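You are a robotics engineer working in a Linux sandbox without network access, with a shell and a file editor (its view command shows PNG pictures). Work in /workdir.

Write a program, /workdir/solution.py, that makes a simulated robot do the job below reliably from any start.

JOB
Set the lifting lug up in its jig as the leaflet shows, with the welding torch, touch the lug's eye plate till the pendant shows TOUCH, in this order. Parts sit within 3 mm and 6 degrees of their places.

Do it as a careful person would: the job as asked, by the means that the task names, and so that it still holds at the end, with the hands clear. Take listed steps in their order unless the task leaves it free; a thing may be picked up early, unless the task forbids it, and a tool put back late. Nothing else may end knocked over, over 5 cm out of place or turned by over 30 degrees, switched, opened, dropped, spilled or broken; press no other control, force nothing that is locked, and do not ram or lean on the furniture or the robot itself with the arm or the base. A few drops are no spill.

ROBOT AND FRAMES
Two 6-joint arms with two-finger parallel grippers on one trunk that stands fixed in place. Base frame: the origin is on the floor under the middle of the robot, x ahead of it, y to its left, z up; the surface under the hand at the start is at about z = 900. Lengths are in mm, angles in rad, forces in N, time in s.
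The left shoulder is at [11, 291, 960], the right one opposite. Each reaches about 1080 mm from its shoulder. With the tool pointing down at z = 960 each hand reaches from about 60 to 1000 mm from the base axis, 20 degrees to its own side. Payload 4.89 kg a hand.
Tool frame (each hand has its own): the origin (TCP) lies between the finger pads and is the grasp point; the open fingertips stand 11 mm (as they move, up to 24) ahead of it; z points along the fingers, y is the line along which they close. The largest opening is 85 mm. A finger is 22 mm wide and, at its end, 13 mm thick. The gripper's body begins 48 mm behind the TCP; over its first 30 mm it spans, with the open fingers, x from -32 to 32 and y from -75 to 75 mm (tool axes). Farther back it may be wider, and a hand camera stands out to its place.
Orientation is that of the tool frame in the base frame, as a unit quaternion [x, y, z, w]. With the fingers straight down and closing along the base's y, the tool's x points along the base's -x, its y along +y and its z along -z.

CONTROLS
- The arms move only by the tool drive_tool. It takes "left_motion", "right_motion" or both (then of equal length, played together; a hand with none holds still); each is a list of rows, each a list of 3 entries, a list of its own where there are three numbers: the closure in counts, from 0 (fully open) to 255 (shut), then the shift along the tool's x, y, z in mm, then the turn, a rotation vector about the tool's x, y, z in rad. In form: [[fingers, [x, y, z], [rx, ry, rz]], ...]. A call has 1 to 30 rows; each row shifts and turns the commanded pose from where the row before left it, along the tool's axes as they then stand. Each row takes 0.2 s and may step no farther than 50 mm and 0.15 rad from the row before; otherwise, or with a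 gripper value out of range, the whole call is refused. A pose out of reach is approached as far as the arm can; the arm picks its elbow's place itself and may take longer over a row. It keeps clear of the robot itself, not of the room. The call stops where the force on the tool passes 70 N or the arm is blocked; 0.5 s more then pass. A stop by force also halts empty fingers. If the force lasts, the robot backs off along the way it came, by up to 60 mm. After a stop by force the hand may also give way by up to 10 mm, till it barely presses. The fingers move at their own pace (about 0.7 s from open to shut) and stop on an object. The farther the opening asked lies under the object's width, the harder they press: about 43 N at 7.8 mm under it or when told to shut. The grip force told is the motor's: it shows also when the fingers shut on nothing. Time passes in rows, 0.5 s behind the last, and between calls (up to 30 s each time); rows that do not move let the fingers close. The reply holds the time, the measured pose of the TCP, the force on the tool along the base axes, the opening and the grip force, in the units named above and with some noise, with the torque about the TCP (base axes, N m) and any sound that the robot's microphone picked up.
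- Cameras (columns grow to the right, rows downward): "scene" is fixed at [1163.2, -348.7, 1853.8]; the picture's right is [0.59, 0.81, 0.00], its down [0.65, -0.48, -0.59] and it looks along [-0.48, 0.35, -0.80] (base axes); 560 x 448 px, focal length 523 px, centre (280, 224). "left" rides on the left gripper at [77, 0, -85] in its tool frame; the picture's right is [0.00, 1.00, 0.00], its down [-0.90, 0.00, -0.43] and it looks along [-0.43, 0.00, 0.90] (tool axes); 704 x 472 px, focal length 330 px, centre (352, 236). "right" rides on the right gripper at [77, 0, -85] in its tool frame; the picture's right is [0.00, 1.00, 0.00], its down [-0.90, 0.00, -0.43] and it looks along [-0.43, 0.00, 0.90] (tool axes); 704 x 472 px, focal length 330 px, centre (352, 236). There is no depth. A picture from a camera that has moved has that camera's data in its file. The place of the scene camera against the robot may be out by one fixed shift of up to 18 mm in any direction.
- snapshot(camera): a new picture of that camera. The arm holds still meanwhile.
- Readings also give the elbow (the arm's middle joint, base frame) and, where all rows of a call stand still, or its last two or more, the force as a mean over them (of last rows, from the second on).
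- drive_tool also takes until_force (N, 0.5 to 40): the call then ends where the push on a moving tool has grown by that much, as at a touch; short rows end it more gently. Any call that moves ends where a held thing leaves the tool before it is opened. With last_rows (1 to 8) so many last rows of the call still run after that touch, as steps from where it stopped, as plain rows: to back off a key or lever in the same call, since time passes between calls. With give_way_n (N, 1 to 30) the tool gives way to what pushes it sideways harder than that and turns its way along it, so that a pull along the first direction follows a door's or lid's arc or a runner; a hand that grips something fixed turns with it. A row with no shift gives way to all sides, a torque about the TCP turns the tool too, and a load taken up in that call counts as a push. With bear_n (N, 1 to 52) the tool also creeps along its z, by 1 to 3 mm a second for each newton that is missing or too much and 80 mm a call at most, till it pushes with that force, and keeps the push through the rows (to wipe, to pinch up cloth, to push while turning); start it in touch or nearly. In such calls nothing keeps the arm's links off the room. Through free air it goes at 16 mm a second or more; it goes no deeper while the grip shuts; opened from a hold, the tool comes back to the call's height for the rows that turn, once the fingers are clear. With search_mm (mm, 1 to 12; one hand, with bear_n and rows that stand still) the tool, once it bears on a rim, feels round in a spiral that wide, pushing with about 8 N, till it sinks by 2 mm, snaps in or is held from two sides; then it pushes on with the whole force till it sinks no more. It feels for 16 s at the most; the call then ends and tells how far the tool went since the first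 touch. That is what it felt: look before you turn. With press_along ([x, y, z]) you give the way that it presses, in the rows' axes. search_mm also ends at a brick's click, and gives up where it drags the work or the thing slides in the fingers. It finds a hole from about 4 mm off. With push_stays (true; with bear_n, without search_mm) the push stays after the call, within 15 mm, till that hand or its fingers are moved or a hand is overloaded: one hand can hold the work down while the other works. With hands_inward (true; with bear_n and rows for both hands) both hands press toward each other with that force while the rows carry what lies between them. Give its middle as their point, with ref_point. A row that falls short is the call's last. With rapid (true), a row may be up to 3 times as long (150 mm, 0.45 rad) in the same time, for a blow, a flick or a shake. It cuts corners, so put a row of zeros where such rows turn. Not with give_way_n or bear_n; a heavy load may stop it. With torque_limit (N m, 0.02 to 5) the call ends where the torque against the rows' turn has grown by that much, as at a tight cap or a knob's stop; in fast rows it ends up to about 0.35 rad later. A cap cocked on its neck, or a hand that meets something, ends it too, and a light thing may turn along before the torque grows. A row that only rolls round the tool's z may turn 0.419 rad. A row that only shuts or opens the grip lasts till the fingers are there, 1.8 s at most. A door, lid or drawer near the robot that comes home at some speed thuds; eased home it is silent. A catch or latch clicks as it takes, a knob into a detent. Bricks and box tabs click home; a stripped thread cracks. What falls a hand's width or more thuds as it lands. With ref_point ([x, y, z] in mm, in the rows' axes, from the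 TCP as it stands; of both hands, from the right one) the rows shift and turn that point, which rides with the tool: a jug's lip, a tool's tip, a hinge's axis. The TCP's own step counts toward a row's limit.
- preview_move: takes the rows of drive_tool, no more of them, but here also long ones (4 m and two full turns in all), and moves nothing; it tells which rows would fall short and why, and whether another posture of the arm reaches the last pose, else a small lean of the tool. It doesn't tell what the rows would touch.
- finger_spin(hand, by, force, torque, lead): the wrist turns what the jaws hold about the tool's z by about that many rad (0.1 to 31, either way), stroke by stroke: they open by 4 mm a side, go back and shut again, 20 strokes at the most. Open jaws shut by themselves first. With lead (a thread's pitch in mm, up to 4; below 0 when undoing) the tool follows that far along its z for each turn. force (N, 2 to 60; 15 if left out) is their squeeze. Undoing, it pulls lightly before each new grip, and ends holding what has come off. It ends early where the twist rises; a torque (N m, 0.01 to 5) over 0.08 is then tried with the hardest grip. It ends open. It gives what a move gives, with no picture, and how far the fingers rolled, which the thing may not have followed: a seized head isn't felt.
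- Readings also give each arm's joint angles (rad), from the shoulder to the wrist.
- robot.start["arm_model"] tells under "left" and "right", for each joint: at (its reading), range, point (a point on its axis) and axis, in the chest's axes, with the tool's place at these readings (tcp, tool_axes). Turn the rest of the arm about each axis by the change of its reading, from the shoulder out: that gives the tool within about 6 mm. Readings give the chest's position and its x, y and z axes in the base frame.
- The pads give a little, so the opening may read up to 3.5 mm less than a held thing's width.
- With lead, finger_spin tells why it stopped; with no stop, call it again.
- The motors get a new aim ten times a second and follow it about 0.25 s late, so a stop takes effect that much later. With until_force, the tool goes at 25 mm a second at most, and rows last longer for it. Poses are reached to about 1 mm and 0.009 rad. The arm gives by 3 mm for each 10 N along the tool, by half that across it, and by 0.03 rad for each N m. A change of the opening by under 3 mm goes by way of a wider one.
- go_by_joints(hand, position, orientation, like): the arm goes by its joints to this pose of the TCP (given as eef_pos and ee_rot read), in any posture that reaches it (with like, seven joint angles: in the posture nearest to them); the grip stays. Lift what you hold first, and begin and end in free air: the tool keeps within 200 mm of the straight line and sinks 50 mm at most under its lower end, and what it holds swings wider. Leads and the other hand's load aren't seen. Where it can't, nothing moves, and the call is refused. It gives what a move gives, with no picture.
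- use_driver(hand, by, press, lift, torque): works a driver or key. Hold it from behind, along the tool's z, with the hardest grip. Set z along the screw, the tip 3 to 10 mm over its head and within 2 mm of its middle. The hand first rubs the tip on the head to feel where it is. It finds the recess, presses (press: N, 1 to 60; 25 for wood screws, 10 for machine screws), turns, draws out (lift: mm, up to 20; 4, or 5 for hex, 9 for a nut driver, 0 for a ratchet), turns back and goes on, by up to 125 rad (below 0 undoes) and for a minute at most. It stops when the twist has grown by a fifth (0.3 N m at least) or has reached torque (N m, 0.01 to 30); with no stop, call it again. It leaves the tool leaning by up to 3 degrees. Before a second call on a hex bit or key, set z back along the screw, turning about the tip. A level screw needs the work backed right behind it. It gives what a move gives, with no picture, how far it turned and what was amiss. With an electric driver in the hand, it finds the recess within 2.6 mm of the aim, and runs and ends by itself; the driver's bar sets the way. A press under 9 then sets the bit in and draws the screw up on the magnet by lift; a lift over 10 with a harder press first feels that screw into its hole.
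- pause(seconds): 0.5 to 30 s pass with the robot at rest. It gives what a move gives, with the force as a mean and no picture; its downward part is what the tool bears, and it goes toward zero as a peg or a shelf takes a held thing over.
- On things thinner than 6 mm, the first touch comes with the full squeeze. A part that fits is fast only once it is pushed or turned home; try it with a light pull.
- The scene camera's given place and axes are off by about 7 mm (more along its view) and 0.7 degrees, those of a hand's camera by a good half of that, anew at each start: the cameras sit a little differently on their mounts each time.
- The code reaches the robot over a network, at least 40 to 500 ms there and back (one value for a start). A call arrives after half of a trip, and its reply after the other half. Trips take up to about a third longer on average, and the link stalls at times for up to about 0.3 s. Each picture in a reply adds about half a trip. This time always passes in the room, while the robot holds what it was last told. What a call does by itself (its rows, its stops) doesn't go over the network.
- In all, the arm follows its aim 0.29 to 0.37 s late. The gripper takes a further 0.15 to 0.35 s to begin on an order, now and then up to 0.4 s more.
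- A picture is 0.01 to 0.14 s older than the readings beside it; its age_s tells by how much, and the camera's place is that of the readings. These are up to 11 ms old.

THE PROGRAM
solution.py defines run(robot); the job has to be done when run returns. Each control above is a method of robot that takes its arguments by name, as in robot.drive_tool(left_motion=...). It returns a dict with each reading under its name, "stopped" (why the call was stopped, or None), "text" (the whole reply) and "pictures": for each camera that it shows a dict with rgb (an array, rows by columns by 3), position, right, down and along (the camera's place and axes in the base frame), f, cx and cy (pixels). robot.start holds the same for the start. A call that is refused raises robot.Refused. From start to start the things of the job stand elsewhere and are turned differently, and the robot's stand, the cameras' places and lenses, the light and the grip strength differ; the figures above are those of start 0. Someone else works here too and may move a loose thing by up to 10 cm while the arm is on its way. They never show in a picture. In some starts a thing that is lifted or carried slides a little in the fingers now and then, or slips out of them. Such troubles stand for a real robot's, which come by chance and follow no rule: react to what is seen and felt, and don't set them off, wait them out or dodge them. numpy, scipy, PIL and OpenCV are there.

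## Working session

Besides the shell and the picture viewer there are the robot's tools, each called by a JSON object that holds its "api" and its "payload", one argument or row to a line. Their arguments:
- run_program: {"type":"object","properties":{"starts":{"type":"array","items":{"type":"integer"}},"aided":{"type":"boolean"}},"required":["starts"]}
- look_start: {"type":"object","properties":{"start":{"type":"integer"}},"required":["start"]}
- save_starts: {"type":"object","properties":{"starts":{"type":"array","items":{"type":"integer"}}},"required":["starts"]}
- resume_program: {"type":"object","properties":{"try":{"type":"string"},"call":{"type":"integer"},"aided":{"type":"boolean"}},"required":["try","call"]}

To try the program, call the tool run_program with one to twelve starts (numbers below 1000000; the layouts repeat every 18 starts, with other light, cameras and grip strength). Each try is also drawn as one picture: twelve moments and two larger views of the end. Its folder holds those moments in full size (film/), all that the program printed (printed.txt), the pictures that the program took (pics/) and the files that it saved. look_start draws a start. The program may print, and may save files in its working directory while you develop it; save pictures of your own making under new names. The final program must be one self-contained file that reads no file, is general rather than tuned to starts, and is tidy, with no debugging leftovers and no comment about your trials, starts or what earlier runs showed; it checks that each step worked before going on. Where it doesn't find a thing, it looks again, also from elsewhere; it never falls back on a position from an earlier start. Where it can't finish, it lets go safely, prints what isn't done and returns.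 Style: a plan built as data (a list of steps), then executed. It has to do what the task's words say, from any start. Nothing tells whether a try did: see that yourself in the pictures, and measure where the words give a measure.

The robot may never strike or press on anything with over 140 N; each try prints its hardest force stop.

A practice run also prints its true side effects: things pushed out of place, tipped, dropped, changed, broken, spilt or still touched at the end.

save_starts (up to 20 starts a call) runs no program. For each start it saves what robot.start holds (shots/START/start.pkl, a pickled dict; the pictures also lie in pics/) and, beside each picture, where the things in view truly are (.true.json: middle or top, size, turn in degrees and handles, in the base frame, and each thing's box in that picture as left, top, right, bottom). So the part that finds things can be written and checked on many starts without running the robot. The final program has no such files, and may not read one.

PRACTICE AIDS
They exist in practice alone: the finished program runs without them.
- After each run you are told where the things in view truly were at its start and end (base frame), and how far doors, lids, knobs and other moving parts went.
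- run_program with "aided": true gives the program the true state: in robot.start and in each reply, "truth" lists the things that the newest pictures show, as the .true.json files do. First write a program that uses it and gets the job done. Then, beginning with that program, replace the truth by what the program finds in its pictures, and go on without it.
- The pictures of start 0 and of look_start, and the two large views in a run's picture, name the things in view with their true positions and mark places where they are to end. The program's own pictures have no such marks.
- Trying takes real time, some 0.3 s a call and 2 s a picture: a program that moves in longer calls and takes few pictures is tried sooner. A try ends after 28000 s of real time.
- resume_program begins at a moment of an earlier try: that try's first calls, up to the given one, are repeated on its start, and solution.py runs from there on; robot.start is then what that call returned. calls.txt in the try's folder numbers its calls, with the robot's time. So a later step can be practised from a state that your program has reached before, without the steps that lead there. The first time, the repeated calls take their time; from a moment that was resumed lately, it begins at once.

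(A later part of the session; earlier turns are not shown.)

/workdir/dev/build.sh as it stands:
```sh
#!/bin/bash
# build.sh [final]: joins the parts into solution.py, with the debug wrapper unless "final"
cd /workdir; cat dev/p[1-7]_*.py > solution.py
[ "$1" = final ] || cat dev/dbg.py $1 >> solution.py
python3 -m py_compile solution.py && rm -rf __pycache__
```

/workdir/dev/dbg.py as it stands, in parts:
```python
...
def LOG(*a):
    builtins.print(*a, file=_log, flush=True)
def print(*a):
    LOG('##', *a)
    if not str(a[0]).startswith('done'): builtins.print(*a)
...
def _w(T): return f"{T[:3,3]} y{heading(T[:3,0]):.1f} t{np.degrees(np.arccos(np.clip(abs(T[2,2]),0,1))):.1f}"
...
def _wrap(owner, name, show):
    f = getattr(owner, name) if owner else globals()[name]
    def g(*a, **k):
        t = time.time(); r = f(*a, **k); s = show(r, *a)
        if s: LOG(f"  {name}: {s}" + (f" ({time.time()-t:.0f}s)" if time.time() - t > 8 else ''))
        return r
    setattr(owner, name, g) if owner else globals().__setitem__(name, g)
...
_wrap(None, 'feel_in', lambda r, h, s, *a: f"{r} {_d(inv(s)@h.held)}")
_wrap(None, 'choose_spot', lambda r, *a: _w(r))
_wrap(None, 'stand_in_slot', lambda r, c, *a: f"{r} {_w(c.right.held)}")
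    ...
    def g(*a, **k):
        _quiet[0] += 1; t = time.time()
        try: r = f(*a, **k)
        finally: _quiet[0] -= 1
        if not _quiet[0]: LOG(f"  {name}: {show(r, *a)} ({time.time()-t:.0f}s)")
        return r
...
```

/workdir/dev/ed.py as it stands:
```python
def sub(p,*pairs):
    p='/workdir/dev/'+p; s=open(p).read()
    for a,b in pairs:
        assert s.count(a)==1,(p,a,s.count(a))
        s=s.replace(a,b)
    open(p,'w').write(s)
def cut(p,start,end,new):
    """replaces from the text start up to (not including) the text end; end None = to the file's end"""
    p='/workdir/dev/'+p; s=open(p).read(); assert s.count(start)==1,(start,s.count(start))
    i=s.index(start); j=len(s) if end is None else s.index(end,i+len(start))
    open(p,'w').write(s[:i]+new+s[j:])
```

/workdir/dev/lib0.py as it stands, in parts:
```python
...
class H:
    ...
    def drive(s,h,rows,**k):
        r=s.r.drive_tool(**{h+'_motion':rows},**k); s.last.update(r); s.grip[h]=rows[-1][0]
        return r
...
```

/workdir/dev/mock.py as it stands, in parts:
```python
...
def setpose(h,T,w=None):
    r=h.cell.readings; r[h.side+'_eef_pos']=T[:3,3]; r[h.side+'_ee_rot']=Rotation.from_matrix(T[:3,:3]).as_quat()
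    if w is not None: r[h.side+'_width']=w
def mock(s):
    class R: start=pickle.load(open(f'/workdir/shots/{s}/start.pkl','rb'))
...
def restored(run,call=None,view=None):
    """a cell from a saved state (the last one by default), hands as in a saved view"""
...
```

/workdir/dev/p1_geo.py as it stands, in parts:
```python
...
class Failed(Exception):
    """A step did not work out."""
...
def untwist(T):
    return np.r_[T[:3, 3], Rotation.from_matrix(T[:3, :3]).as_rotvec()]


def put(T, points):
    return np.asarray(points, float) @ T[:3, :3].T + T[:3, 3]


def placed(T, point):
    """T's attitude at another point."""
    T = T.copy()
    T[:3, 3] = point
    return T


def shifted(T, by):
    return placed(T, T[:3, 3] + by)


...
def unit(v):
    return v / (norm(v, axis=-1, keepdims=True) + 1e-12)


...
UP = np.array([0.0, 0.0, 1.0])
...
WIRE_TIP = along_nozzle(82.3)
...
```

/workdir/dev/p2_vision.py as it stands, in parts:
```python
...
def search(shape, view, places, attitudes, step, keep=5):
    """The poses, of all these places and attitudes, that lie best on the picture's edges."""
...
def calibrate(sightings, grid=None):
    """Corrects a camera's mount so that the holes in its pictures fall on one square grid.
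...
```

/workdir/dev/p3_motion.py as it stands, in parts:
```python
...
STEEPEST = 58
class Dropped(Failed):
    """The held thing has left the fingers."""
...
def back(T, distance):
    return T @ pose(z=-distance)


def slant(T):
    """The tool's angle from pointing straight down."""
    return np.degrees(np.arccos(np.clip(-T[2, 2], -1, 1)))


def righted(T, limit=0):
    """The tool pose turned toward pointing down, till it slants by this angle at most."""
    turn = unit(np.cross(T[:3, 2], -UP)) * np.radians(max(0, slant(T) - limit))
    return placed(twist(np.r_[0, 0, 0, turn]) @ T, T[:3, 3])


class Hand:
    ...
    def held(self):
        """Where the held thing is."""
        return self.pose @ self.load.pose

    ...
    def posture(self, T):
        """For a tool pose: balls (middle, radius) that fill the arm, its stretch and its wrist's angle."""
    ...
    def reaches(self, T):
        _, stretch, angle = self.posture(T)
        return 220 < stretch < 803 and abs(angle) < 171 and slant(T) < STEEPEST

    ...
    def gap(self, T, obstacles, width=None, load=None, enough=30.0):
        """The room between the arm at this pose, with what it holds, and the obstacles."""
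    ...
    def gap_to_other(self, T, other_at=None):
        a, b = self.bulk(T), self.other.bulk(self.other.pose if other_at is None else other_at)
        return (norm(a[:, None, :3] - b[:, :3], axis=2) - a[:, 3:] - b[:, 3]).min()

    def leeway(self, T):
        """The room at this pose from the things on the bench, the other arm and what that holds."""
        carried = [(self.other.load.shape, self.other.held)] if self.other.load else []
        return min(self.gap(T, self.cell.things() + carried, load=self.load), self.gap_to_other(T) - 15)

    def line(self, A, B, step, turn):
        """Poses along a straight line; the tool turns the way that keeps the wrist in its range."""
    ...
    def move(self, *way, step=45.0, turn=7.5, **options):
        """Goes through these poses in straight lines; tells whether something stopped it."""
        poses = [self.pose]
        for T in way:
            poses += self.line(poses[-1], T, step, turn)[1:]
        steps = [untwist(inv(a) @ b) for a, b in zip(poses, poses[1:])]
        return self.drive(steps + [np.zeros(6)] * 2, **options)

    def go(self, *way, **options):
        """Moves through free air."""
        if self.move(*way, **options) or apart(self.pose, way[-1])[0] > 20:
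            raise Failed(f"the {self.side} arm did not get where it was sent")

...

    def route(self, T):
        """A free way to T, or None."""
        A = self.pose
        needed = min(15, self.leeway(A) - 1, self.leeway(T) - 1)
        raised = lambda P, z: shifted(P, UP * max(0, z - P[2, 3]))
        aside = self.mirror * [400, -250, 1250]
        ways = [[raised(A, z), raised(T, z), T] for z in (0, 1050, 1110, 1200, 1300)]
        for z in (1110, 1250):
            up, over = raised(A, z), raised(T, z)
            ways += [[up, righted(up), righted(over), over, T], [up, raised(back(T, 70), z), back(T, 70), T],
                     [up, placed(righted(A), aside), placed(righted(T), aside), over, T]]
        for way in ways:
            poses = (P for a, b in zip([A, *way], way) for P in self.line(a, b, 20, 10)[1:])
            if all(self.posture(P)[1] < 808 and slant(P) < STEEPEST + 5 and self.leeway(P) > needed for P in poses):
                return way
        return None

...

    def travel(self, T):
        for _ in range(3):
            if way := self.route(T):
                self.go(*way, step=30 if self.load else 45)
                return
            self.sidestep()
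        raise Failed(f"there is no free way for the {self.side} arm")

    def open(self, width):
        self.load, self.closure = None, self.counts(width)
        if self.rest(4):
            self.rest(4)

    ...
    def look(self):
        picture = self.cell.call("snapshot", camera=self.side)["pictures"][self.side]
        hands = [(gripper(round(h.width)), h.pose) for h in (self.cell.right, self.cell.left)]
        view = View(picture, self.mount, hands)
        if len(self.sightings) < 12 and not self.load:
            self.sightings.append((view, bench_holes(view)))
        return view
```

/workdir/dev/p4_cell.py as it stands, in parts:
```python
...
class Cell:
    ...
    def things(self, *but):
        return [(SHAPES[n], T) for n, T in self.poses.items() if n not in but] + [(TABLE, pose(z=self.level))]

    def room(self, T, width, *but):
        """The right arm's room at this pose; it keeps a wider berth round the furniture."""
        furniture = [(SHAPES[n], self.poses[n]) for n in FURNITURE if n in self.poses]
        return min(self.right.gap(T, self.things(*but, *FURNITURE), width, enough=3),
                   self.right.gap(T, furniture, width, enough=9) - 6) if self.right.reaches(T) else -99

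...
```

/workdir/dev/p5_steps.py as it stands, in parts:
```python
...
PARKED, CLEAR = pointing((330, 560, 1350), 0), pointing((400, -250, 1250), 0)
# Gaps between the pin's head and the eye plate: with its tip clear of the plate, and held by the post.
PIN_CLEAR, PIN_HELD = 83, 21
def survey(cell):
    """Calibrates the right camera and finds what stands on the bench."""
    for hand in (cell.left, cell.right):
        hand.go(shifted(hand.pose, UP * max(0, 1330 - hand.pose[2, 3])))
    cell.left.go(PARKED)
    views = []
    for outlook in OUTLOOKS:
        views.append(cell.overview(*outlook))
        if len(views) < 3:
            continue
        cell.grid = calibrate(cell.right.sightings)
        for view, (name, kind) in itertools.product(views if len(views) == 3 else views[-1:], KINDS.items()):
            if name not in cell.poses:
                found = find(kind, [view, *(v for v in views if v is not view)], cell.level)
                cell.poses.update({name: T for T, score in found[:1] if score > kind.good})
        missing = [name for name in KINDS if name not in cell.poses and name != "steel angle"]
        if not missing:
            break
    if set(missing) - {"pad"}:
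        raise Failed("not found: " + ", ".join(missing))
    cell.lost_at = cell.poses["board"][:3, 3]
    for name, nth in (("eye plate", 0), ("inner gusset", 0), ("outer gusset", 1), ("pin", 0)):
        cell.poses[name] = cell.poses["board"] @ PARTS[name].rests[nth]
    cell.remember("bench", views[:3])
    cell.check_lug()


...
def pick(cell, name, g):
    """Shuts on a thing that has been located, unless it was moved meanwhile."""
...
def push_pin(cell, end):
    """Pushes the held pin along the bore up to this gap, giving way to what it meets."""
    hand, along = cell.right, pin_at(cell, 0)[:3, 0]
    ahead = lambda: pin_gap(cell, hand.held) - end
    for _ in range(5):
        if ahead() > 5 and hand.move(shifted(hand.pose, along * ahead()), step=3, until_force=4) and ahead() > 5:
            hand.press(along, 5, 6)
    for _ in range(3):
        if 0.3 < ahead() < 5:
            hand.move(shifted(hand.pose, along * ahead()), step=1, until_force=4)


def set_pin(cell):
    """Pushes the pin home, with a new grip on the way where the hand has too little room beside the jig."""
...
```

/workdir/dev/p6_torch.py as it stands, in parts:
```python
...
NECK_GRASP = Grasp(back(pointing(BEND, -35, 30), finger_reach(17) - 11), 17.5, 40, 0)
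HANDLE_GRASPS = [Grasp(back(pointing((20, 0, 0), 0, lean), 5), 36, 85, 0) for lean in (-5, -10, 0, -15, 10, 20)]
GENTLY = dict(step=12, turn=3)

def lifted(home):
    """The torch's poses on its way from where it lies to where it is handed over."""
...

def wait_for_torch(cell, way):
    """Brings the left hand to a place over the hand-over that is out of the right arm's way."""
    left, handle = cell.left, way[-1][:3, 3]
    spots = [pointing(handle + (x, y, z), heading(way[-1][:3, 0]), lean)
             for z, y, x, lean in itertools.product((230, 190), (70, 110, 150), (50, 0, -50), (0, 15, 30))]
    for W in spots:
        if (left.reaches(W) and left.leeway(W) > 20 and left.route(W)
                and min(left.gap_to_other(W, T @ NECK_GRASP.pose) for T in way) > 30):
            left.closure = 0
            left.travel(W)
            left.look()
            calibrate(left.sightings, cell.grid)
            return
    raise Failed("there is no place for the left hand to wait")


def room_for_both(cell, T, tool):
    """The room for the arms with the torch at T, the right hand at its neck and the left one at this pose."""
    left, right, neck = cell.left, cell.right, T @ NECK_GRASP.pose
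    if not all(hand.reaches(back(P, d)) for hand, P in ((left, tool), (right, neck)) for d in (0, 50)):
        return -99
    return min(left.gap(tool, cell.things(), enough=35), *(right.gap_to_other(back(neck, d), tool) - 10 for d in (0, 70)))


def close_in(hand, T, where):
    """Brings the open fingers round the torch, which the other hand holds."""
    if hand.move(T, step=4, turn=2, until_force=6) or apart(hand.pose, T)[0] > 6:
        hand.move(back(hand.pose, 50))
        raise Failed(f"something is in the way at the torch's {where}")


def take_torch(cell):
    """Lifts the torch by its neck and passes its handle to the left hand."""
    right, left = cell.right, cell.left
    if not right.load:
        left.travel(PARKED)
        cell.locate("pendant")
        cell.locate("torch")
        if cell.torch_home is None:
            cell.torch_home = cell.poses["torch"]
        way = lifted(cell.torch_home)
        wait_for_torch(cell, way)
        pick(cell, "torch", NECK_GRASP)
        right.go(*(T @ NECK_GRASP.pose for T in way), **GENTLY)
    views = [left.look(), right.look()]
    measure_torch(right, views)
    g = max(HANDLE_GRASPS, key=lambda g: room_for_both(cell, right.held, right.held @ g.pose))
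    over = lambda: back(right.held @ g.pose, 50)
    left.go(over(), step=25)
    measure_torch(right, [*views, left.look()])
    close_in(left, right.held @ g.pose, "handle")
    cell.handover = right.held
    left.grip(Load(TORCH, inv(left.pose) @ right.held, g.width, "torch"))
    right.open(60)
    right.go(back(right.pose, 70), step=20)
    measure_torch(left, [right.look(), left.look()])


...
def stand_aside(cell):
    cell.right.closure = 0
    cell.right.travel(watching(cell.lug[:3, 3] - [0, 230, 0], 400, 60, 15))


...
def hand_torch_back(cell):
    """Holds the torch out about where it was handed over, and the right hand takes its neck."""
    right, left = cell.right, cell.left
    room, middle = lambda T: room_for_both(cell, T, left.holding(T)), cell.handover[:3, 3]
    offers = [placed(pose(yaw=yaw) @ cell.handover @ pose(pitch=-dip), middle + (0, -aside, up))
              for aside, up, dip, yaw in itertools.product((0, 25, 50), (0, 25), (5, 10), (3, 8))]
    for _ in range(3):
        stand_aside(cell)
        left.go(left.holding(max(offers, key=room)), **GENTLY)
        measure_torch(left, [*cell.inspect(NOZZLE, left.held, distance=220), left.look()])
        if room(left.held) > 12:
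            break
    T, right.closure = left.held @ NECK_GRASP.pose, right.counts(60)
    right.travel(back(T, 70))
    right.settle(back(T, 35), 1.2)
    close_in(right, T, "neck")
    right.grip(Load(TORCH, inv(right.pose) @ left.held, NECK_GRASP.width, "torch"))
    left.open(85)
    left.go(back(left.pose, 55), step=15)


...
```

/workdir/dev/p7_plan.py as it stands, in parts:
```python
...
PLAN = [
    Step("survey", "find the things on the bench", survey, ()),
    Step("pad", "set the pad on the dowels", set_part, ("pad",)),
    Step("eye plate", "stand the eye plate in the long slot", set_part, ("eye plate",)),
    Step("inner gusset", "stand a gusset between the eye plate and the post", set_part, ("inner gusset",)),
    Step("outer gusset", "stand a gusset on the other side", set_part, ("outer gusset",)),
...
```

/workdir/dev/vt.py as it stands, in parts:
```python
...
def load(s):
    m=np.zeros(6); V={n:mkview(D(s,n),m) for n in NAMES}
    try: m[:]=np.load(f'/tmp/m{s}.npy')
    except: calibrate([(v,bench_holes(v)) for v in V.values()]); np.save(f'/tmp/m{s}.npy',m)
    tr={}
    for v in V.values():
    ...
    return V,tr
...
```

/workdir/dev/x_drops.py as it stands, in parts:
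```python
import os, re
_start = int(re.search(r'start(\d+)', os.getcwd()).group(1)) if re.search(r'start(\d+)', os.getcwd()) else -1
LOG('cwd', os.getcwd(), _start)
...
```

```bash
cd /workdir; cat > /tmp/e.py <<'E'
exec(open('/workdir/dev/ed.py').read())
cut('p3_motion.py','    def route(self, T):','    def travel','''    def passable(self, way, needed):
        """Whether the arm can go through these poses with this much room."""
        A = self.pose
        longest, steepest = max(808, self.posture(A)[1] + 0.5), max(STEEPEST, slant(A)) + 5
        poses = (P for a, b in zip([A, *way], way) for P in self.line(a, b, 20, 10)[1:])
        return all(self.posture(P)[1] < longest and slant(P) < steepest and self.leeway(P) > needed for P in poses)

    def route(self, T):
        """A free way to T, or None."""
        A = self.pose
        needed = min(15, self.leeway(A) - 1, self.leeway(T) - 1)
        raised = lambda P, z: shifted(P, UP * max(0, z - P[2, 3]))
        aside = self.mirror * [400, -250, 1250]
        ways = [[raised(A, z), raised(T, z), T] for z in (0, 1050, 1110, 1200, 1300)]
        for z in (1110, 1250):
            up, over = raised(A, z), raised(T, z)
            ways += [[up, righted(up), righted(over), over, T], [up, raised(back(T, 70), z), back(T, 70), T],
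                     [up, placed(righted(A), aside), placed(righted(T), aside), over, T]]
        return next((way for way in ways if self.passable(way, needed)), None)

    def sidestep(self):
        """Moves a little way toward where there is more room and the arm is less stretched."""
        A, needed = self.pose, self.leeway(self.pose) - 2
        ease = lambda T: self.leeway(T) + (min(self.gap_to_other(T), 120) - slant(T) - max(self.posture(T)[1], 760)) / 4
        shifts = [50 * unit(np.array(d)) for d in itertools.product((-1, 0, 1), (-1, 0, 1), (0, 1)) if any(d)]
        spots = [shifted(P, by) for P in (A, righted(A, slant(A) - 12)) for by in shifts]
        for T in sorted(spots, key=ease, reverse=True):
            if self.passable([T], needed):
                self.move(T, step=15, until_force=10)
                return

''')
sub('p3_motion.py',('max(0, slant(T) - limit))','max(0, slant(T) - max(limit, 0)))'))
sub('p6_torch.py',
('GENTLY = dict(step=12, turn=3)','GENTLY, STAND_OFF = dict(step=12, turn=3), 55'),
('''    if not all(hand.reaches(back(P, d)) for hand, P in ((left, tool), (right, neck)) for d in (0, 50)):
        return -99
    return min(left.gap(tool, cell.things(), enough=35), *(right.gap_to_other(back(neck, d), tool) - 10 for d in (0, 70)))
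''','''    slack = [(803 - hand.posture(back(P, STAND_OFF))[1]) + 20 for hand, P in ((left, tool), (right, neck))]
    apart_by = [right.gap_to_other(back(neck, d), tool) - 10 for d in (0, STAND_OFF)]
    return min(left.gap(tool, cell.things(), enough=35), *apart_by, *slack) if left.reaches(tool) else -99
'''),
('hand.move(back(hand.pose, 50))','hand.move(back(hand.pose, STAND_OFF))'),
('back(right.held @ g.pose, 50)','back(right.held @ g.pose, STAND_OFF)'),
('right.go(back(right.pose, 70), step=20)','right.move(back(right.pose, STAND_OFF), step=20)'),
('right.travel(back(T, 70))','right.travel(back(T, STAND_OFF))'),
('left.go(back(left.pose, 55), step=15)','left.move(back(left.pose, STAND_OFF), step=15)'),
('if room(left.held) > 12:','if room(left.held) > 15:'),
('''    for W in spots:
        if (left.reaches(W) and left.leeway(W) > 20 and left.route(W)
                and min(left.gap_to_other(W, T @ NECK_GRASP.pose) for T in way) > 30):
            left.closure = 0
            left.travel(W)
            left.look()
            calibrate(left.sightings, cell.grid)
            return
    raise Failed("there is no place for the left hand to wait")
''','''    spots = [W for W in spots if left.reaches(W) and left.leeway(W) > 20
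             and min(left.gap_to_other(W, T @ NECK_GRASP.pose) for T in way) > 30]
    if not spots:
        raise Failed("there is no place for the left hand to wait")
    left.closure = 0
    left.travel(next(filter(left.route, spots[:8]), spots[0]))
'''),
('''        wait_for_torch(cell, way)
        pick(cell, "torch", NECK_GRASP)
''','''        wait_for_torch(cell, way)
        left.look()
        calibrate(left.sightings, cell.grid)
        pick(cell, "torch", NECK_GRASP)
'''))
sub('p6_torch.py',('slack = [(803 - hand.posture(back(P, STAND_OFF))[1]) + 20 for','reserves = [823 - hand.posture(back(P, STAND_OFF))[1] for'),('*apart_by, *slack)','*apart_by, *reserves)'))
E
python3 /tmp/e.py; cat > /tmp/b.py <<'E'
exec(open('/workdir/dev/mock.py').read())
def fake(h):
    def mv(*way,**k): setpose(h,way[-1]); print('  move',h.side,len(way),way[-1][:3,3],f'slant {slant(way[-1]):.0f} leeway {h.leeway(way[-1]):.0f}'); return False
    h.move=mv
for s,v,call in ((215,76,324),(221,60,255),(222,60,256)):
    c=restored(f'032_start{s}',call,v); L,R=c.left,c.right; fake(L); fake(R); t=time.time()
    if s==222:
        setpose(R,placed(L.held@NECK_GRASP.pose,(529,166.7,1162.7))); setpose(R,back(R.pose,50)); print(s,R.leeway(R.pose)); stand_aside(c)
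    else:
        setpose(R,placed(c.handover@NECK_GRASP.pose,{215:(555.2,83.3,1102.5),221:(602.4,23,1087.9)}[s]),18); setpose(L,back(L.pose,55),85)
        print(s,L.leeway(L.pose),slant(L.pose)); wait_for_torch(c,lifted(c.torch_home))
    print(f'{time.time()-t:.0f}s')
E
(OMP_NUM_THREADS=1 python3 /tmp/b.py > /tmp/p2.txt 2>&1 & OMP_NUM_THREADS=1 python3 /tmp/a.py 212 213 215 217 219 221 222 | sed 's/ touch.*offer/ offer/' > /tmp/p1.txt; wait); cat /tmp/p1.txt /tmp/p2.txt
```

```text
212 take [35. 31. 33. 29. 27. -4.] offer (0, 0, 5, 3) 35 (first 35) [ 35.7  17.9 -20.6] sl 36 4s
213 take [29. 12. 35. -6. 31.  4.] offer (0, 0, 5, 8) 35 (first 18) [ 42.1  20.1 -26.3] sl 41 4s
215 take [35. 35. 35. 35. 27. -4.] offer (0, 0, 5, 3) 35 (first 35) [ 35.6  16.9 -18.3] sl 39 3s
217 take [35. 33. 30. 16. 26. -7.] offer (0, 0, 5, 8) 35 (first 33) [ 40.1  15.2 -14.5] sl 23 3s
219 take [35. 35. 31. 35. 26. -5.] offer (0, 0, 5, 3) 35 (first 35) [ 35.2  17.2 -16.4] sl 34 3s
221 take [32. 24. 26. 24. 23.  7.] offer (0, 25, 10, 3) 35 (first 23) [ 38.3  13.4 -20.2] sl 38 2s
222 take [ 33.  28.  35.  23.  20. -13.] offer (0, 0, 5, 8) 35 (first 32) [ 40.8  17.4 -17.6] sl 31 3s
215 24.062241819274334 51.403047600686016
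  move left 3 [ 745.1  266.2 1283.7] slant 15 leeway 30
1s
221 -11.255509287662164 54.24031583802621
  move left 3 [ 793.2  215.9 1282.5] slant 30 leeway 30
1s
222 -8.794777111383127
  move right 3 [ 541.8  -91.6 1223.7] slant 2 leeway 30
0s
```

```bash
cd /workdir; for s in 212 213 214 215 216 217 219 220 221 222 223; do echo "== $s $(grep 'push_pin' runs/032_start$s/log.txt | cut -c13-50 | tr '\n' '|') $(grep 'fit PIN' runs/032_start$s/log.txt | tail -3 | sed 's/.*\] 0/0/; s/->.*//' | cut -c1-18 | tr '\n' '|')"; done; sed -n '/^## pin call 188/,/^## torch/p' runs/032_start213/log.txt | cut -c1-170
```

```text
== 212 None end 0.0 gap -0.3 (25s)| 0.74 d[-0.3  0.1 -|0.76 d[-0.4  0.5 -|0.74 d[-0.7  0.3 -|
== 213 None end 0.0 gap -0.2 (49s)|None end 0.0 gap -0.4 (8s)| 0.75 d[-3.5 -0.6 -|0.71 d[-0.4 -0.6  |0.82 d[-0.5  0.5 -|
== 214 None end 0.0 gap 0.1 (23s)| 0.73 d[ 0.7 -0.1  |0.76 d[-2.   0.7 -|0.74 d[-1.9  0.7 -|
== 215 None end 0.0 gap 0.3 (18s)|None end 0.0 gap 0.2| 0.67 d[-2.8  0.3 -|0.69 d[-0.6  0.4  |0.72 d[-2.   0.1 -|
== 216 None end 0.0 gap -0.3 (21s)| 0.82 d[ 0.4 -0.2  |0.79 d[-0.2  0.2 -|0.80 d[-0.2  0.2 -|
== 217 None end 2.0 gap 1.1 (14s)| 0.76 d[-0.5  0.4  |0.73 d[-0.5  0.3 -|0.70 d[-0.4  0.4 -|
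== 219 None end 0.0 gap 0.1 (33s)| 0.81 d[ 0.6  0.3 -|0.76 d[-1.5  0.1 -|0.71 d[-1.4  0.5 -|
== 220 None end 0.0 gap -0.2 (18s)| 0.74 d[ 0.5  0.3 -|0.70 d[-0.6  0.5  |0.66 d[-0.4  0.5 -|
== 221 None end 0.0 gap -0.9 (19s)| 0.68 d[ 0.3  0.4 -|0.73 d[-0.9  0.1  |0.71 d[-0.9  0.3 -|
== 222 None end 0.0 gap -0.7 (24s)| 0.76 d[ 0.3  0.2 -|0.81 d[ 1.1  0.1  |0.62 d[-0.   0.2  |
== 223 None end 14.0 gap 14.0 (37s)|None end 0.0 gap -0.5 (23s)| 0.80 d[ 0.3 -0.7  |0.61 d[-0.6 -0.4  |0.79 d[-2.4 -0.3 -|
## pin call 188 t471.4 cpu123
  choose_pin_grasp: 3.5 [-13.    0.   16.3   0.   -0.    0. ] roll 0
 look 44 right call 190
  fit PIN v[44] 0.71 d[-0.4 -0.6  0.   0.   0.   0.7] -> [437.6 118.1 971.8] y-92.7 t0.1
 c193 t484.5 r [438.4 130.  991. ] y86.6 t0.0 F[ 0.5 -0.1 -0.2] w39.6 {'until_force': 5}  
  shut: w27.2 F[-0.5 -0.5 -0.5]
 c197 t491.0 r [439.6 127.7 988.7] y86.6 t0.2 F[-0.6  0.5 -0.2] w27.2 {'until_force': 4}  
 c198 t492.3 r [439.4 126.7 988.2] y86.6 t0.2 F[0.3 0.3 0.4] w27.2 {'until_force': 4}  
  push_pin: None end 0.0 gap -0.4 (8s)
 look 45 right call 203
 look 46 right call 205
  fit JIG v[45, 46] 0.92 d[ 0.2  0.1 -0.2 -0.   0.  -0. ] -> [437.4 101.3 898.9] y176.7 t0.0
  fit PAD v[45, 46] 0.86 d[ 0.3  0.1  0.7 -0.   0.1  0. ] -> [437.7 111.1 919.6] y176.7 t0.1
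  fit EYE v[45, 46] 0.82 d[-0.1  0.1 -0.3  0.2 -0.2 -0. ] -> [437.8 111.  923.3] y176.7 t0.2
  fit GUSSET v[45, 46] 0.62 d[ 1.4 -0.  -0.   0.7 -0.   0. ] -> [436.7  94.7 923.6] y-93.3 t0.8
  fit GUSSET v[45, 46] 0.63 d[ 1.7 -0.   0.  -0.1 -0.  -0. ] -> [438.7 127.8 923.6] y86.7 t0.2
  fit PIN v[45, 46] 0.82 d[-0.5  0.5 -0.3  0.   0.  -0.2] -> [438.3 114.5 971.3] y-93.5 t0.1
  best PIN v[45, 46] 0.63 d[ 1.1  0.6 -0.4  0.   0.  -0.2] -> [438.5 116.8 971.2] y-93.6 t0.1
## torch call 205 t507.5 cpu130
```

```bash
cd /workdir; cat > /tmp/e.py <<'E'
exec(open('/workdir/dev/ed.py').read())
sub('p5_steps.py',
('''    """Pushes the held pin along the bore up to this gap, giving way to what it meets."""
''','''    """Pushes the held pin along the bore up to this gap, giving way to what it meets; home is found by feel."""
'''),
('''            hand.move(shifted(hand.pose, along * ahead()), step=1, until_force=4)
''','''            hand.move(shifted(hand.pose, along * ahead()), step=1, until_force=4)
    if end == 0 and ahead() < 1.5:
        hand.move(shifted(hand.pose, along * 4), step=0.4, until_force=2.5)
'''))
sub('dbg.py',
('''_wrap(None, 'choose_spot', ''','''_wrap(Cell, 'changed_places', lambda r, *a: f"{len(r)} {r[:4].tolist()}")
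_wrap(Hand, 'sidestep', lambda r, h: _w(h.pose))
_wrap(None, 'shows_touch', lambda r, c: f"{r} tip in eye {put(inv(c.poses['eye plate']), put(c.left.held, WIRE_TIP)) - [0, 0, 48]}")
_wrap(None, 'choose_spot', '''))
E
python3 /tmp/e.py
cat > dev/x_slip.py <<'E'
# dev hook: opens the fingers once, somewhere on the carry of some parts (starts 1000..1999) or of the torch (2000..2999)
import os, re
_m = re.search(r'start(\d+)', os.getcwd()); _start = int(_m.group(1)) if _m else -1
_rng = np.random.default_rng(_start + 5)
_todo = {0: ['eye plate', 'inner gusset'], 1: ['inner gusset', 'pin'], 2: ['eye plate', 'outer gusset'], 3: ['pad', 'outer gusset']}[_start % 4] if 1000 <= _start < 2000 else []
_bring = bring
def bring(cell, place):
    hand = cell.right
    if hand.load.name in _todo:
        _todo.remove(hand.load.name)
        poses = [hand.pose]
        for P in hand.route(place()): poses += hand.line(poses[-1], P, 30, 7.5)[1:]
        steps = [untwist(inv(a) @ b) for a, b in zip(poses, poses[1:])]
        k = max(1, int(_rng.uniform(0.05, 1) * len(steps)))
        hand.drive(steps[:k] + [np.zeros(6)])
        LOG('STAGED DROP', hand.load.name, hand.held[:3, 3])
        cell.lost_at = put(hand.held, hand.load.shape.middle); hand.open(hand.width + 12)
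        raise Dropped('staged drop')
    _bring(cell, place)
if _todo: PLAN[:] = PLAN[:max(i for i, s in enumerate(PLAN) if s.goal in _todo) + 1]
_torch = [_start % 4] if 2000 <= _start < 3000 else []
_measure = measure_torch
def measure_torch(hand, views):
    _measure(hand, views); _C['mt'] = _C.get('mt', 0) + 1
    if _torch and _C['mt'] == (1, 3, 4, 5)[_torch[0]]:
        _torch.clear(); LOG('STAGED DROP torch', hand.side, hand.held[:3, 3]); hand.open(70)
        raise Dropped('staged drop')
E
dev/build.sh dev/x_slip.py
```

```text
(no output)
```

{"api": "run_program", "payload": {
  "starts": [231,233,239,240,1200,1201,1202,1203,1204,1206,2001,2003]
}}

```text
start 231: the program ran to its end; ended at 1059 s after 406 calls; force stops 0; side effects: none; picture: runs/034_start231/film.png
truly, at the start (base frame, mm): lug jig middle [437.0, 101.0, 946.0], turned 177.0 degrees; slotted pad middle [427.0, -94.0, 920.0], turned -90.0 degrees; eye plate middle [483.0, -205.0, 949.0], turned -90.0 degrees; gusset middle [483.0, -52.0, 929.0], turned 0.0 degrees; gusset middle [483.0, -112.0, 929.0], turned 0.0 degrees; locating pin middle [411.0, -215.0, 930.0], turned -90.0 degrees; welding torch middle [804.0, 188.0, 917.0], turned 118.0 degrees; arc enable button middle [582.0, -224.0, 961.0], slid to -0.0 (shut 0.0, open 2.0); voltage trim knob middle [622.0, -214.0, 971.0], turned to -0.0 degrees (shut -90.0, open 90.0); clear button middle [583.0, -259.0, 963.0], slid to -0.0 (shut 0.0, open 2.0); parts board middle [435.0, -150.0, 915.0], turned -90.0 degrees; gas test button middle [585.0, -294.0, 961.0], slid to -0.0 (shut 0.0, open 2.0); pendant power switch middle [662.0, -214.0, 964.0], turned to 12.0 degrees (shut -12.0, open 12.0); wire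 jog button middle [586.0, -329.0, 961.0], slid to -0.0 (shut 0.0, open 2.0); control pendant middle [631.0, -275.0, 933.0], turned -88.0 degrees; jog direction switch middle [627.0, -331.0, 964.0], turned to -12.0 degrees (shut -12.0, open 12.0)
truly, at the end (base frame, mm): lug jig middle [437.0, 101.0, 946.0], turned 177.0 degrees; slotted pad middle [438.0, 111.0, 920.0], turned 177.0 degrees; eye plate middle [438.0, 111.0, 955.0], turned 176.0 degrees; gusset middle [439.0, 126.0, 936.0], turned 87.0 degrees; gusset middle [437.0, 95.0, 936.0], turned -93.0 degrees; locating pin middle [437.0, 88.0, 972.0], turned 176.0 degrees; welding torch middle [806.0, 191.0, 917.0], turned 113.0 degrees; clear button middle [583.0, -259.0, 963.0], slid to -0.0 (shut 0.0, open 2.0); arc enable button middle [582.0, -224.0, 961.0], slid to -0.0 (shut 0.0, open 2.0); gas test button middle [585.0, -294.0, 961.0], slid to -0.0 (shut 0.0, open 2.0); wire jog button middle [586.0, -329.0, 961.0], slid to -0.0 (shut 0.0, open 2.0); voltage trim knob middle [622.0, -214.0, 971.0], turned to -0.0 degrees (shut -90.0, open 90.0); parts board middle [435.0, -149.0, 915.0], turned -90.0 degrees; jog direction switch middle [627.0, -331.0, 964.0], turned to -12.0 degrees (shut -12.0, open 12.0); emergency stop button middle [662.0, -329.0, 979.0], slid to 0.0 (shut 0.0, open 5.0); control pendant middle [631.0, -275.0, 933.0], turned -88.0 degrees
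truly, parts that move: arc enable button slides from 0 (shut) to 2 (open) mm: -0 at the start, -0 to -0 on the way, -0 at the end; voltage trim knob turns from -90 (shut) to 90 (open) degrees: -0 at the start, -0 to -0 on the way, -0 at the end; clear button slides from 0 (shut) to 2 (open) mm: -0 at the start, -0 to -0 on the way, -0 at the end; gas test button slides from 0 (shut) to 2 (open) mm: -0 at the start, -0 to -0 on the way, -0 at the end; pendant power switch turns from -12 (shut) to 12 (open) degrees: 12 at the start, 12 to 12 on the way, 12 at the end; wire jog button slides from 0 (shut) to 2 (open) mm: -0 at the start, -0 to -0 on the way, -0 at the end; jog direction switch turns from -12 (shut) to 12 (open) degrees: -12 at the start, -12 to -12 on the way, -12 at the end; emergency stop button slides from 0 (shut) to 5 (open) mm: 0 at the start, 0 to 0 on the way, 0 at the end
trouble (stand a gusset on the other side): the thing slipped out of the fingers
trouble (push the pin through the eye plate and the post): there is no free way for the right arm
trouble (put the torch back): the thing slipped out of the fingers
calls 406 pics 92 real 1475 cpu 164

start 233: the program ran to its end; ended at 727 s after 294 calls; force stops 0; side effects: none; picture: runs/034_start233/film.png
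truly, at the start (base frame, mm): lug jig middle [501.0, 117.0, 946.0], turned -105.0 degrees; slotted pad middle [457.0, -118.0, 918.0], turned -111.0 degrees; eye plate middle [583.0, -205.0, 949.0], turned -90.0 degrees; gusset middle [583.0, -52.0, 929.0], turned 0.0 degrees; gusset middle [583.0, -112.0, 929.0], turned 0.0 degrees; locating pin middle [511.0, -215.0, 930.0], turned -90.0 degrees; welding torch middle [904.0, 188.0, 917.0], turned 118.0 degrees; clear button middle [683.0, -259.0, 963.0], slid to -0.0 (shut 0.0, open 2.0); arc enable button middle [682.0, -224.0, 961.0], slid to -0.0 (shut 0.0, open 2.0); gas test button middle [685.0, -294.0, 961.0], slid to -0.0 (shut 0.0, open 2.0); parts board middle [535.0, -150.0, 915.0], turned -90.0 degrees; wire jog button middle [686.0, -329.0, 961.0], slid to -0.0 (shut 0.0, open 2.0); voltage trim knob middle [722.0, -214.0, 971.0], turned to -0.0 degrees (shut -90.0, open 90.0); jog direction switch middle [727.0, -331.0, 964.0], turned to -12.0 degrees (shut -12.0, open 12.0); control pendant middle [731.0, -275.0, 933.0], turned -88.0 degrees; pendant power switch middle [762.0, -214.0, 964.0], turned to 12.0 degrees (shut -12.0, open 12.0)
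truly, at the end (base frame, mm): lug jig middle [501.0, 117.0, 946.0], turned -105.0 degrees; slotted pad middle [491.0, 120.0, 920.0], turned -105.0 degrees; eye plate middle [491.0, 120.0, 955.0], turned -105.0 degrees; gusset middle [477.0, 124.0, 936.0], turned 165.0 degrees; gusset middle [506.0, 116.0, 936.0], turned -15.0 degrees; locating pin middle [514.0, 114.0, 972.0], turned -105.0 degrees; welding torch middle [903.0, 192.0, 917.0], turned 114.0 degrees; parts board middle [536.0, -149.0, 915.0], turned -90.0 degrees; clear button middle [683.0, -259.0, 963.0], slid to -0.0 (shut 0.0, open 2.0); arc enable button middle [682.0, -224.0, 961.0], slid to -0.0 (shut 0.0, open 2.0); gas test button middle [685.0, -294.0, 961.0], slid to -0.0 (shut 0.0, open 2.0); wire jog button middle [686.0, -329.0, 961.0], slid to -0.0 (shut 0.0, open 2.0); voltage trim knob middle [722.0, -214.0, 971.0], turned to -0.0 degrees (shut -90.0, open 90.0); leaflet middle [535.0, 455.0, 1033.0], turned -90.0 degrees; jog direction switch middle [727.0, -331.0, 964.0], turned to -12.0 degrees (shut -12.0, open 12.0)
truly, parts that move: clear button slides from 0 (shut) to 2 (open) mm: -0 at the start, -0 to -0 on the way, -0 at the end; arc enable button slides from 0 (shut) to 2 (open) mm: -0 at the start, -0 to -0 on the way, -0 at the end; gas test button slides from 0 (shut) to 2 (open) mm: -0 at the start, -0 to -0 on the way, -0 at the end; wire jog button slides from 0 (shut) to 2 (open) mm: -0 at the start, -0 to -0 on the way, -0 at the end; voltage trim knob turns from -90 (shut) to 90 (open) degrees: -0 at the start, -0 to -0 on the way, -0 at the end; jog direction switch turns from -12 (shut) to 12 (open) degrees: -12 at the start, -12 to -12 on the way, -12 at the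 end; pendant power switch turns from -12 (shut) to 12 (open) degrees: 12 at the start, 12 to 12 on the way, 12 at the end; emergency stop button slides from 0 (shut) to 5 (open) mm: 0 at the start, 0 to 0 on the way, 0 at the end
calls 294 pics 66 real 1184 cpu 107

start 239: the program ran to its end; ended at 966 s after 397 calls; force stops 0; side effects: none; picture: runs/034_start239/film.png
truly, at the start (base frame, mm): lug jig middle [585.0, 65.0, 946.0], turned -90.0 degrees; slotted pad middle [523.0, -143.0, 920.0], turned 137.0 degrees; eye plate middle [633.0, -255.0, 949.0], turned -90.0 degrees; gusset middle [633.0, -102.0, 929.0], turned 0.0 degrees; gusset middle [633.0, -162.0, 929.0], turned 0.0 degrees; locating pin middle [561.0, -265.0, 930.0], turned -90.0 degrees; welding torch middle [954.0, 138.0, 917.0], turned 118.0 degrees; leaflet middle [585.0, 405.0, 1033.0], turned -90.0 degrees; steel base plate middle [741.0, 203.0, 905.0], turned -90.0 degrees; short stop pin middle [729.0, 320.0, 910.0], turned -90.0 degrees; upright steel tab middle [782.0, 195.0, 929.0], turned -90.0 degrees; parts board middle [585.0, -200.0, 915.0], turned -90.0 degrees; red welding magnet middle [830.0, 232.0, 943.0], turned 0.0 degrees; arc enable button middle [732.0, -274.0, 961.0], slid to -0.0 (shut 0.0, open 2.0); clear button middle [733.0, -309.0, 963.0], slid to -0.0 (shut 0.0, open 2.0); voltage trim knob middle [772.0, -264.0, 971.0], turned to -0.0 degrees (shut -90.0, open 90.0)
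truly, at the end (base frame, mm): lug jig middle [585.0, 65.0, 946.0], turned -90.0 degrees; slotted pad middle [575.0, 65.0, 920.0], turned -90.0 degrees; eye plate middle [575.0, 65.0, 955.0], turned 90.0 degrees; gusset middle [560.0, 65.0, 936.0], turned 180.0 degrees; gusset middle [591.0, 65.0, 936.0], turned 0.0 degrees; locating pin middle [599.0, 65.0, 972.0], turned -90.0 degrees; welding torch middle [955.0, 141.0, 917.0], turned 114.0 degrees; parts board middle [585.0, -199.0, 915.0], turned -90.0 degrees; arc enable button middle [732.0, -274.0, 961.0], slid to -0.0 (shut 0.0, open 2.0); clear button middle [733.0, -309.0, 963.0], slid to -0.0 (shut 0.0, open 2.0)
truly, parts that move: arc enable button slides from 0 (shut) to 2 (open) mm: -0 at the start, -0 to -0 on the way, -0 at the end; clear button slides from 0 (shut) to 2 (open) mm: -0 at the start, -0 to -0 on the way, -0 at the end; voltage trim knob turns from -90 (shut) to 90 (open) degrees: -0 at the start, -0 to -0 on the way, -0 at the end; gas test button slides from 0 (shut) to 2 (open) mm: -0 at the start, -0 to -0 on the way, -0 at the end; pendant power switch turns from -12 (shut) to 12 (open) degrees: 12 at the start, 12 to 12 on the way, 12 at the end; emergency stop button slides from 0 (shut) to 5 (open) mm: 0 at the start, 0 to 0 on the way, 0 at the end; jog direction switch turns from -12 (shut) to 12 (open) degrees: -12 at the start, -12 to -12 on the way, -12 at the end; wire jog button slides from 0 (shut) to 2 (open) mm: -0 at the start, -0 to -0 on the way, -0 at the end
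calls 397 pics 102 real 1453 cpu 147

start 240: the program ran to its end; ended at 768 s after 302 calls; force stops 0; side effects: none; picture: runs/034_start240/film.png
truly, at the start (base frame, mm): lug jig middle [545.0, 154.0, 946.0], turned 117.0 degrees; slotted pad middle [472.0, -17.0, 920.0], turned 92.0 degrees; eye plate middle [583.0, -155.0, 949.0], turned -90.0 degrees; gusset middle [583.0, -2.0, 929.0], turned 0.0 degrees; gusset middle [583.0, -62.0, 929.0], turned 0.0 degrees; locating pin middle [511.0, -165.0, 930.0], turned -90.0 degrees; welding torch middle [904.0, 238.0, 917.0], turned 118.0 degrees; parts board middle [535.0, -100.0, 915.0], turned -90.0 degrees; leaflet middle [535.0, 505.0, 1033.0], turned -90.0 degrees; arc enable button middle [682.0, -174.0, 961.0], slid to -0.0 (shut 0.0, open 2.0); clear button middle [683.0, -209.0, 963.0], slid to -0.0 (shut 0.0, open 2.0); voltage trim knob middle [722.0, -164.0, 971.0], turned to -0.0 degrees (shut -90.0, open 90.0); gas test button middle [685.0, -244.0, 961.0], slid to -0.0 (shut 0.0, open 2.0); wire jog button middle [686.0, -279.0, 961.0], slid to -0.0 (shut 0.0, open 2.0); pendant power switch middle [762.0, -164.0, 964.0], turned to 12.0 degrees (shut -12.0, open 12.0); control pendant middle [731.0, -225.0, 933.0], turned -88.0 degrees
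truly, at the end (base frame, mm): lug jig middle [544.0, 151.0, 946.0], turned 116.0 degrees; slotted pad middle [553.0, 155.0, 920.0], turned 116.0 degrees; eye plate middle [553.0, 155.0, 955.0], turned -64.0 degrees; gusset middle [566.0, 162.0, 936.0], turned 26.0 degrees; gusset middle [539.0, 149.0, 936.0], turned -154.0 degrees; locating pin middle [532.0, 145.0, 972.0], turned 116.0 degrees; welding torch middle [906.0, 243.0, 917.0], turned 115.0 degrees; parts board middle [535.0, -99.0, 915.0], turned -90.0 degrees; clear button middle [683.0, -209.0, 963.0], slid to -0.0 (shut 0.0, open 2.0); gas test button middle [685.0, -244.0, 961.0], slid to -0.0 (shut 0.0, open 2.0); wire jog button middle [686.0, -279.0, 961.0], slid to -0.0 (shut 0.0, open 2.0); arc enable button middle [682.0, -174.0, 961.0], slid to -0.0 (shut 0.0, open 2.0); leaflet middle [535.0, 505.0, 1033.0], turned -90.0 degrees; voltage trim knob middle [722.0, -164.0, 971.0], turned to -0.0 degrees (shut -90.0, open 90.0); jog direction switch middle [727.0, -281.0, 964.0], turned to -12.0 degrees (shut -12.0, open 12.0)
truly, parts that move: arc enable button slides from 0 (shut) to 2 (open) mm: -0 at the start, -0 to -0 on the way, -0 at the end; clear button slides from 0 (shut) to 2 (open) mm: -0 at the start, -0 to -0 on the way, -0 at the end; voltage trim knob turns from -90 (shut) to 90 (open) degrees: -0 at the start, -0 to -0 on the way, -0 at the end; gas test button slides from 0 (shut) to 2 (open) mm: -0 at the start, -0 to -0 on the way, -0 at the end; wire jog button slides from 0 (shut) to 2 (open) mm: -0 at the start, -0 to -0 on the way, -0 at the end; pendant power switch turns from -12 (shut) to 12 (open) degrees: 12 at the start, 12 to 12 on the way, 12 at the end; jog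 direction switch turns from -12 (shut) to 12 (open) degrees: -12 at the start, -12 to -12 on the way, -12 at the end; emergency stop button slides from 0 (shut) to 5 (open) mm: 0 at the start, 0 to 0 on the way, 0 at the end
calls 302 pics 68 real 1268 cpu 124

start 1200: the program ran to its end; ended at 775 s after 281 calls; force stops 0; side effects: none; picture: runs/034_start1200/film.png
truly, at the start (base frame, mm): lug jig middle [528.0, 105.0, 946.0], turned 71.0 degrees; slotted pad middle [498.0, -111.0, 920.0], turned -105.0 degrees; eye plate middle [583.0, -205.0, 949.0], turned -90.0 degrees; gusset middle [583.0, -52.0, 929.0], turned 0.0 degrees; gusset middle [583.0, -112.0, 929.0], turned 0.0 degrees; locating pin middle [511.0, -215.0, 930.0], turned -90.0 degrees; welding torch middle [904.0, 188.0, 917.0], turned 118.0 degrees; leaflet middle [534.0, 455.0, 1033.0], turned -90.0 degrees; parts board middle [535.0, -150.0, 915.0], turned -90.0 degrees; steel base plate middle [691.0, 253.0, 905.0], turned -90.0 degrees; upright steel tab middle [732.0, 245.0, 929.0], turned -90.0 degrees; short stop pin middle [679.0, 370.0, 910.0], turned -90.0 degrees
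truly, at the end (base frame, mm): lug jig middle [528.0, 105.0, 946.0], turned 71.0 degrees; slotted pad middle [537.0, 102.0, 920.0], turned 71.0 degrees; eye plate middle [537.0, 102.0, 955.0], turned -109.0 degrees; gusset middle [584.0, -52.0, 929.0], turned -1.0 degrees; gusset middle [523.0, 107.0, 936.0], turned 161.0 degrees; locating pin middle [511.0, -214.0, 930.0], turned -90.0 degrees; welding torch middle [904.0, 188.0, 917.0], turned 118.0 degrees; steel base plate middle [691.0, 253.0, 905.0], turned -90.0 degrees; upright steel tab middle [732.0, 245.0, 929.0], turned -90.0 degrees; parts board middle [536.0, -150.0, 915.0], turned -90.0 degrees; red welding magnet middle [780.0, 282.0, 943.0], turned 0.0 degrees; short stop pin middle [679.0, 370.0, 910.0], turned -90.0 degrees; torch nozzle middle [837.0, 46.0, 917.0], turned 118.0 degrees; leaflet middle [534.0, 455.0, 1033.0], turned -90.0 degrees; arc enable button middle [682.0, -224.0, 961.0], slid to -0.0 (shut 0.0, open 2.0); voltage trim knob middle [722.0, -214.0, 971.0], turned to -0.0 degrees (shut -90.0, open 90.0)
truly, parts that move: arc enable button slides from 0 (shut) to 2 (open) mm: -0 at the start, -0 to -0 on the way, -0 at the end; voltage trim knob turns from -90 (shut) to 90 (open) degrees: -0 at the start, -0 to -0 on the way, -0 at the end; clear button slides from 0 (shut) to 2 (open) mm: -0 at the start, -0 to -0 on the way, -0 at the end; gas test button slides from 0 (shut) to 2 (open) mm: -0 at the start, -0 to -0 on the way, -0 at the end; pendant power switch turns from -12 (shut) to 12 (open) degrees: 12 at the start, 12 to 12 on the way, 12 at the end; wire jog button slides from 0 (shut) to 2 (open) mm: -0 at the start, -0 to -0 on the way, -0 at the end; jog direction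 switch turns from -12 (shut) to 12 (open) degrees: -12 at the start, -12 to -12 on the way, -12 at the end; emergency stop button slides from 0 (shut) to 5 (open) mm: 0 at the start, 0 to 0 on the way, 0 at the end
trouble (stand the eye plate in the long slot): staged drop
trouble (stand a gusset between the eye plate and the post): staged drop
calls 281 pics 66 real 1139 cpu 172

start 1201: the program ran to its end; ended at 853 s after 357 calls; force stops 0; side effects: none; picture: runs/034_start1201/film.png
truly, at the start (base frame, mm): lug jig middle [386.0, 113.0, 946.0], turned -179.0 degrees; slotted pad middle [540.0, 99.0, 904.0], turned 158.0 degrees; eye plate middle [483.0, -155.0, 949.0], turned -90.0 degrees; gusset middle [483.0, -2.0, 929.0], turned 0.0 degrees; gusset middle [483.0, -62.0, 929.0], turned 0.0 degrees; locating pin middle [411.0, -164.0, 930.0], turned -90.0 degrees; welding torch middle [804.0, 238.0, 917.0], turned 118.0 degrees; leaflet middle [435.0, 505.0, 1033.0], turned -90.0 degrees; upright steel tab middle [632.0, 295.0, 929.0], turned -90.0 degrees; red welding magnet middle [680.0, 332.0, 943.0], turned 0.0 degrees; short stop pin middle [579.0, 420.0, 910.0], turned -90.0 degrees; steel base plate middle [590.0, 303.0, 905.0], turned -90.0 degrees; parts board middle [435.0, -100.0, 915.0], turned -90.0 degrees; arc enable button middle [582.0, -174.0, 961.0], slid to -0.0 (shut 0.0, open 2.0); clear button middle [583.0, -209.0, 963.0], slid to -0.0 (shut 0.0, open 2.0); voltage trim knob middle [622.0, -164.0, 971.0], turned to -0.0 degrees (shut -90.0, open 90.0)
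truly, at the end (base frame, mm): lug jig middle [386.0, 113.0, 946.0], turned -179.0 degrees; slotted pad middle [386.0, 123.0, 920.0], turned 1.0 degrees; eye plate middle [386.0, 123.0, 955.0], turned -179.0 degrees; gusset middle [385.0, 138.0, 936.0], turned 91.0 degrees; gusset middle [386.0, 108.0, 936.0], turned -89.0 degrees; locating pin middle [386.0, 99.0, 972.0], turned 2.0 degrees; welding torch middle [804.0, 238.0, 917.0], turned 118.0 degrees; parts board middle [434.0, -100.0, 915.0], turned -89.0 degrees; steel base plate middle [590.0, 303.0, 905.0], turned -90.0 degrees; upright steel tab middle [632.0, 295.0, 929.0], turned -90.0 degrees; arc enable button middle [582.0, -174.0, 961.0], slid to -0.0 (shut 0.0, open 2.0); red welding magnet middle [680.0, 332.0, 943.0], turned 0.0 degrees; torch nozzle middle [737.0, 97.0, 917.0], turned 118.0 degrees; voltage trim knob middle [622.0, -164.0, 971.0], turned to -0.0 degrees (shut -90.0, open 90.0); short stop pin middle [579.0, 420.0, 910.0], turned -90.0 degrees; leaflet middle [435.0, 505.0, 1033.0], turned -90.0 degrees
truly, parts that move: arc enable button slides from 0 (shut) to 2 (open) mm: -0 at the start, -0 to -0 on the way, -0 at the end; clear button slides from 0 (shut) to 2 (open) mm: -0 at the start, -0 to -0 on the way, -0 at the end; voltage trim knob turns from -90 (shut) to 90 (open) degrees: -0 at the start, -0 to -0 on the way, -0 at the end; gas test button slides from 0 (shut) to 2 (open) mm: -0 at the start, -0 to -0 on the way, -0 at the end; wire jog button slides from 0 (shut) to 2 (open) mm: -0 at the start, -0 to -0 on the way, -0 at the end; pendant power switch turns from -12 (shut) to 12 (open) degrees: 12 at the start, 12 to 12 on the way, 12 at the end; emergency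 stop button slides from 0 (shut) to 5 (open) mm: 0 at the start, 0 to 0 on the way, 0 at the end; jog direction switch turns from -12 (shut) to 12 (open) degrees: -12 at the start, -12 to -12 on the way, -12 at the end
trouble (stand a gusset between the eye plate and the post): staged drop
trouble (stand a gusset between the eye plate and the post): the right hand did not catch hold
trouble (stand a gusset between the eye plate and the post): the right hand did not catch hold
trouble (stand a gusset between the eye plate and the post): the right hand did not catch hold
trouble (push the pin through the eye plate and the post): staged drop
calls 357 pics 82 real 1290 cpu 178

start 1202: the program ran to its end; ended at 1037 s after 439 calls; force stops 0; side effects: none; picture: runs/034_start1202/film.png
truly, at the start (base frame, mm): lug jig middle [552.0, 113.0, 946.0], turned 132.0 degrees; slotted pad middle [550.0, -123.0, 918.0], turned 41.0 degrees; eye plate middle [633.0, -205.0, 949.0], turned -90.0 degrees; gusset middle [633.0, -52.0, 929.0], turned 0.0 degrees; gusset middle [633.0, -112.0, 929.0], turned 0.0 degrees; locating pin middle [561.0, -214.0, 930.0], turned -90.0 degrees; welding torch middle [954.0, 188.0, 917.0], turned 118.0 degrees; leaflet middle [585.0, 455.0, 1033.0], turned -90.0 degrees; steel base plate middle [740.0, 253.0, 905.0], turned -90.0 degrees; upright steel tab middle [782.0, 245.0, 929.0], turned -90.0 degrees; short stop pin middle [729.0, 370.0, 910.0], turned -90.0 degrees; parts board middle [585.0, -150.0, 915.0], turned -90.0 degrees; red welding magnet middle [830.0, 282.0, 943.0], turned 0.0 degrees; arc enable button middle [732.0, -224.0, 961.0], slid to -0.0 (shut 0.0, open 2.0); clear button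 middle [733.0, -259.0, 963.0], slid to -0.0 (shut 0.0, open 2.0); gas test button middle [735.0, -294.0, 961.0], slid to -0.0 (shut 0.0, open 2.0)
truly, at the end (base frame, mm): lug jig middle [552.0, 113.0, 946.0], turned 132.0 degrees; slotted pad middle [559.0, 120.0, 920.0], turned 132.0 degrees; eye plate middle [559.0, 120.0, 955.0], turned -48.0 degrees; gusset middle [570.0, 130.0, 936.0], turned 42.0 degrees; gusset middle [548.0, 110.0, 936.0], turned -137.0 degrees; locating pin middle [561.0, -213.0, 930.0], turned -90.0 degrees; welding torch middle [954.0, 188.0, 917.0], turned 118.0 degrees; steel base plate middle [740.0, 253.0, 905.0], turned -90.0 degrees; upright steel tab middle [782.0, 245.0, 929.0], turned -90.0 degrees; parts board middle [585.0, -149.0, 915.0], turned -90.0 degrees; leaflet middle [585.0, 455.0, 1033.0], turned -90.0 degrees; short stop pin middle [729.0, 370.0, 910.0], turned -90.0 degrees; red welding magnet middle [830.0, 282.0, 943.0], turned 0.0 degrees; torch nozzle middle [887.0, 47.0, 917.0], turned 118.0 degrees; voltage trim knob middle [772.0, -214.0, 971.0], turned to -0.0 degrees (shut -90.0, open 90.0); pendant power switch middle [812.0, -214.0, 964.0], turned to 12.0 degrees (shut -12.0, open 12.0)
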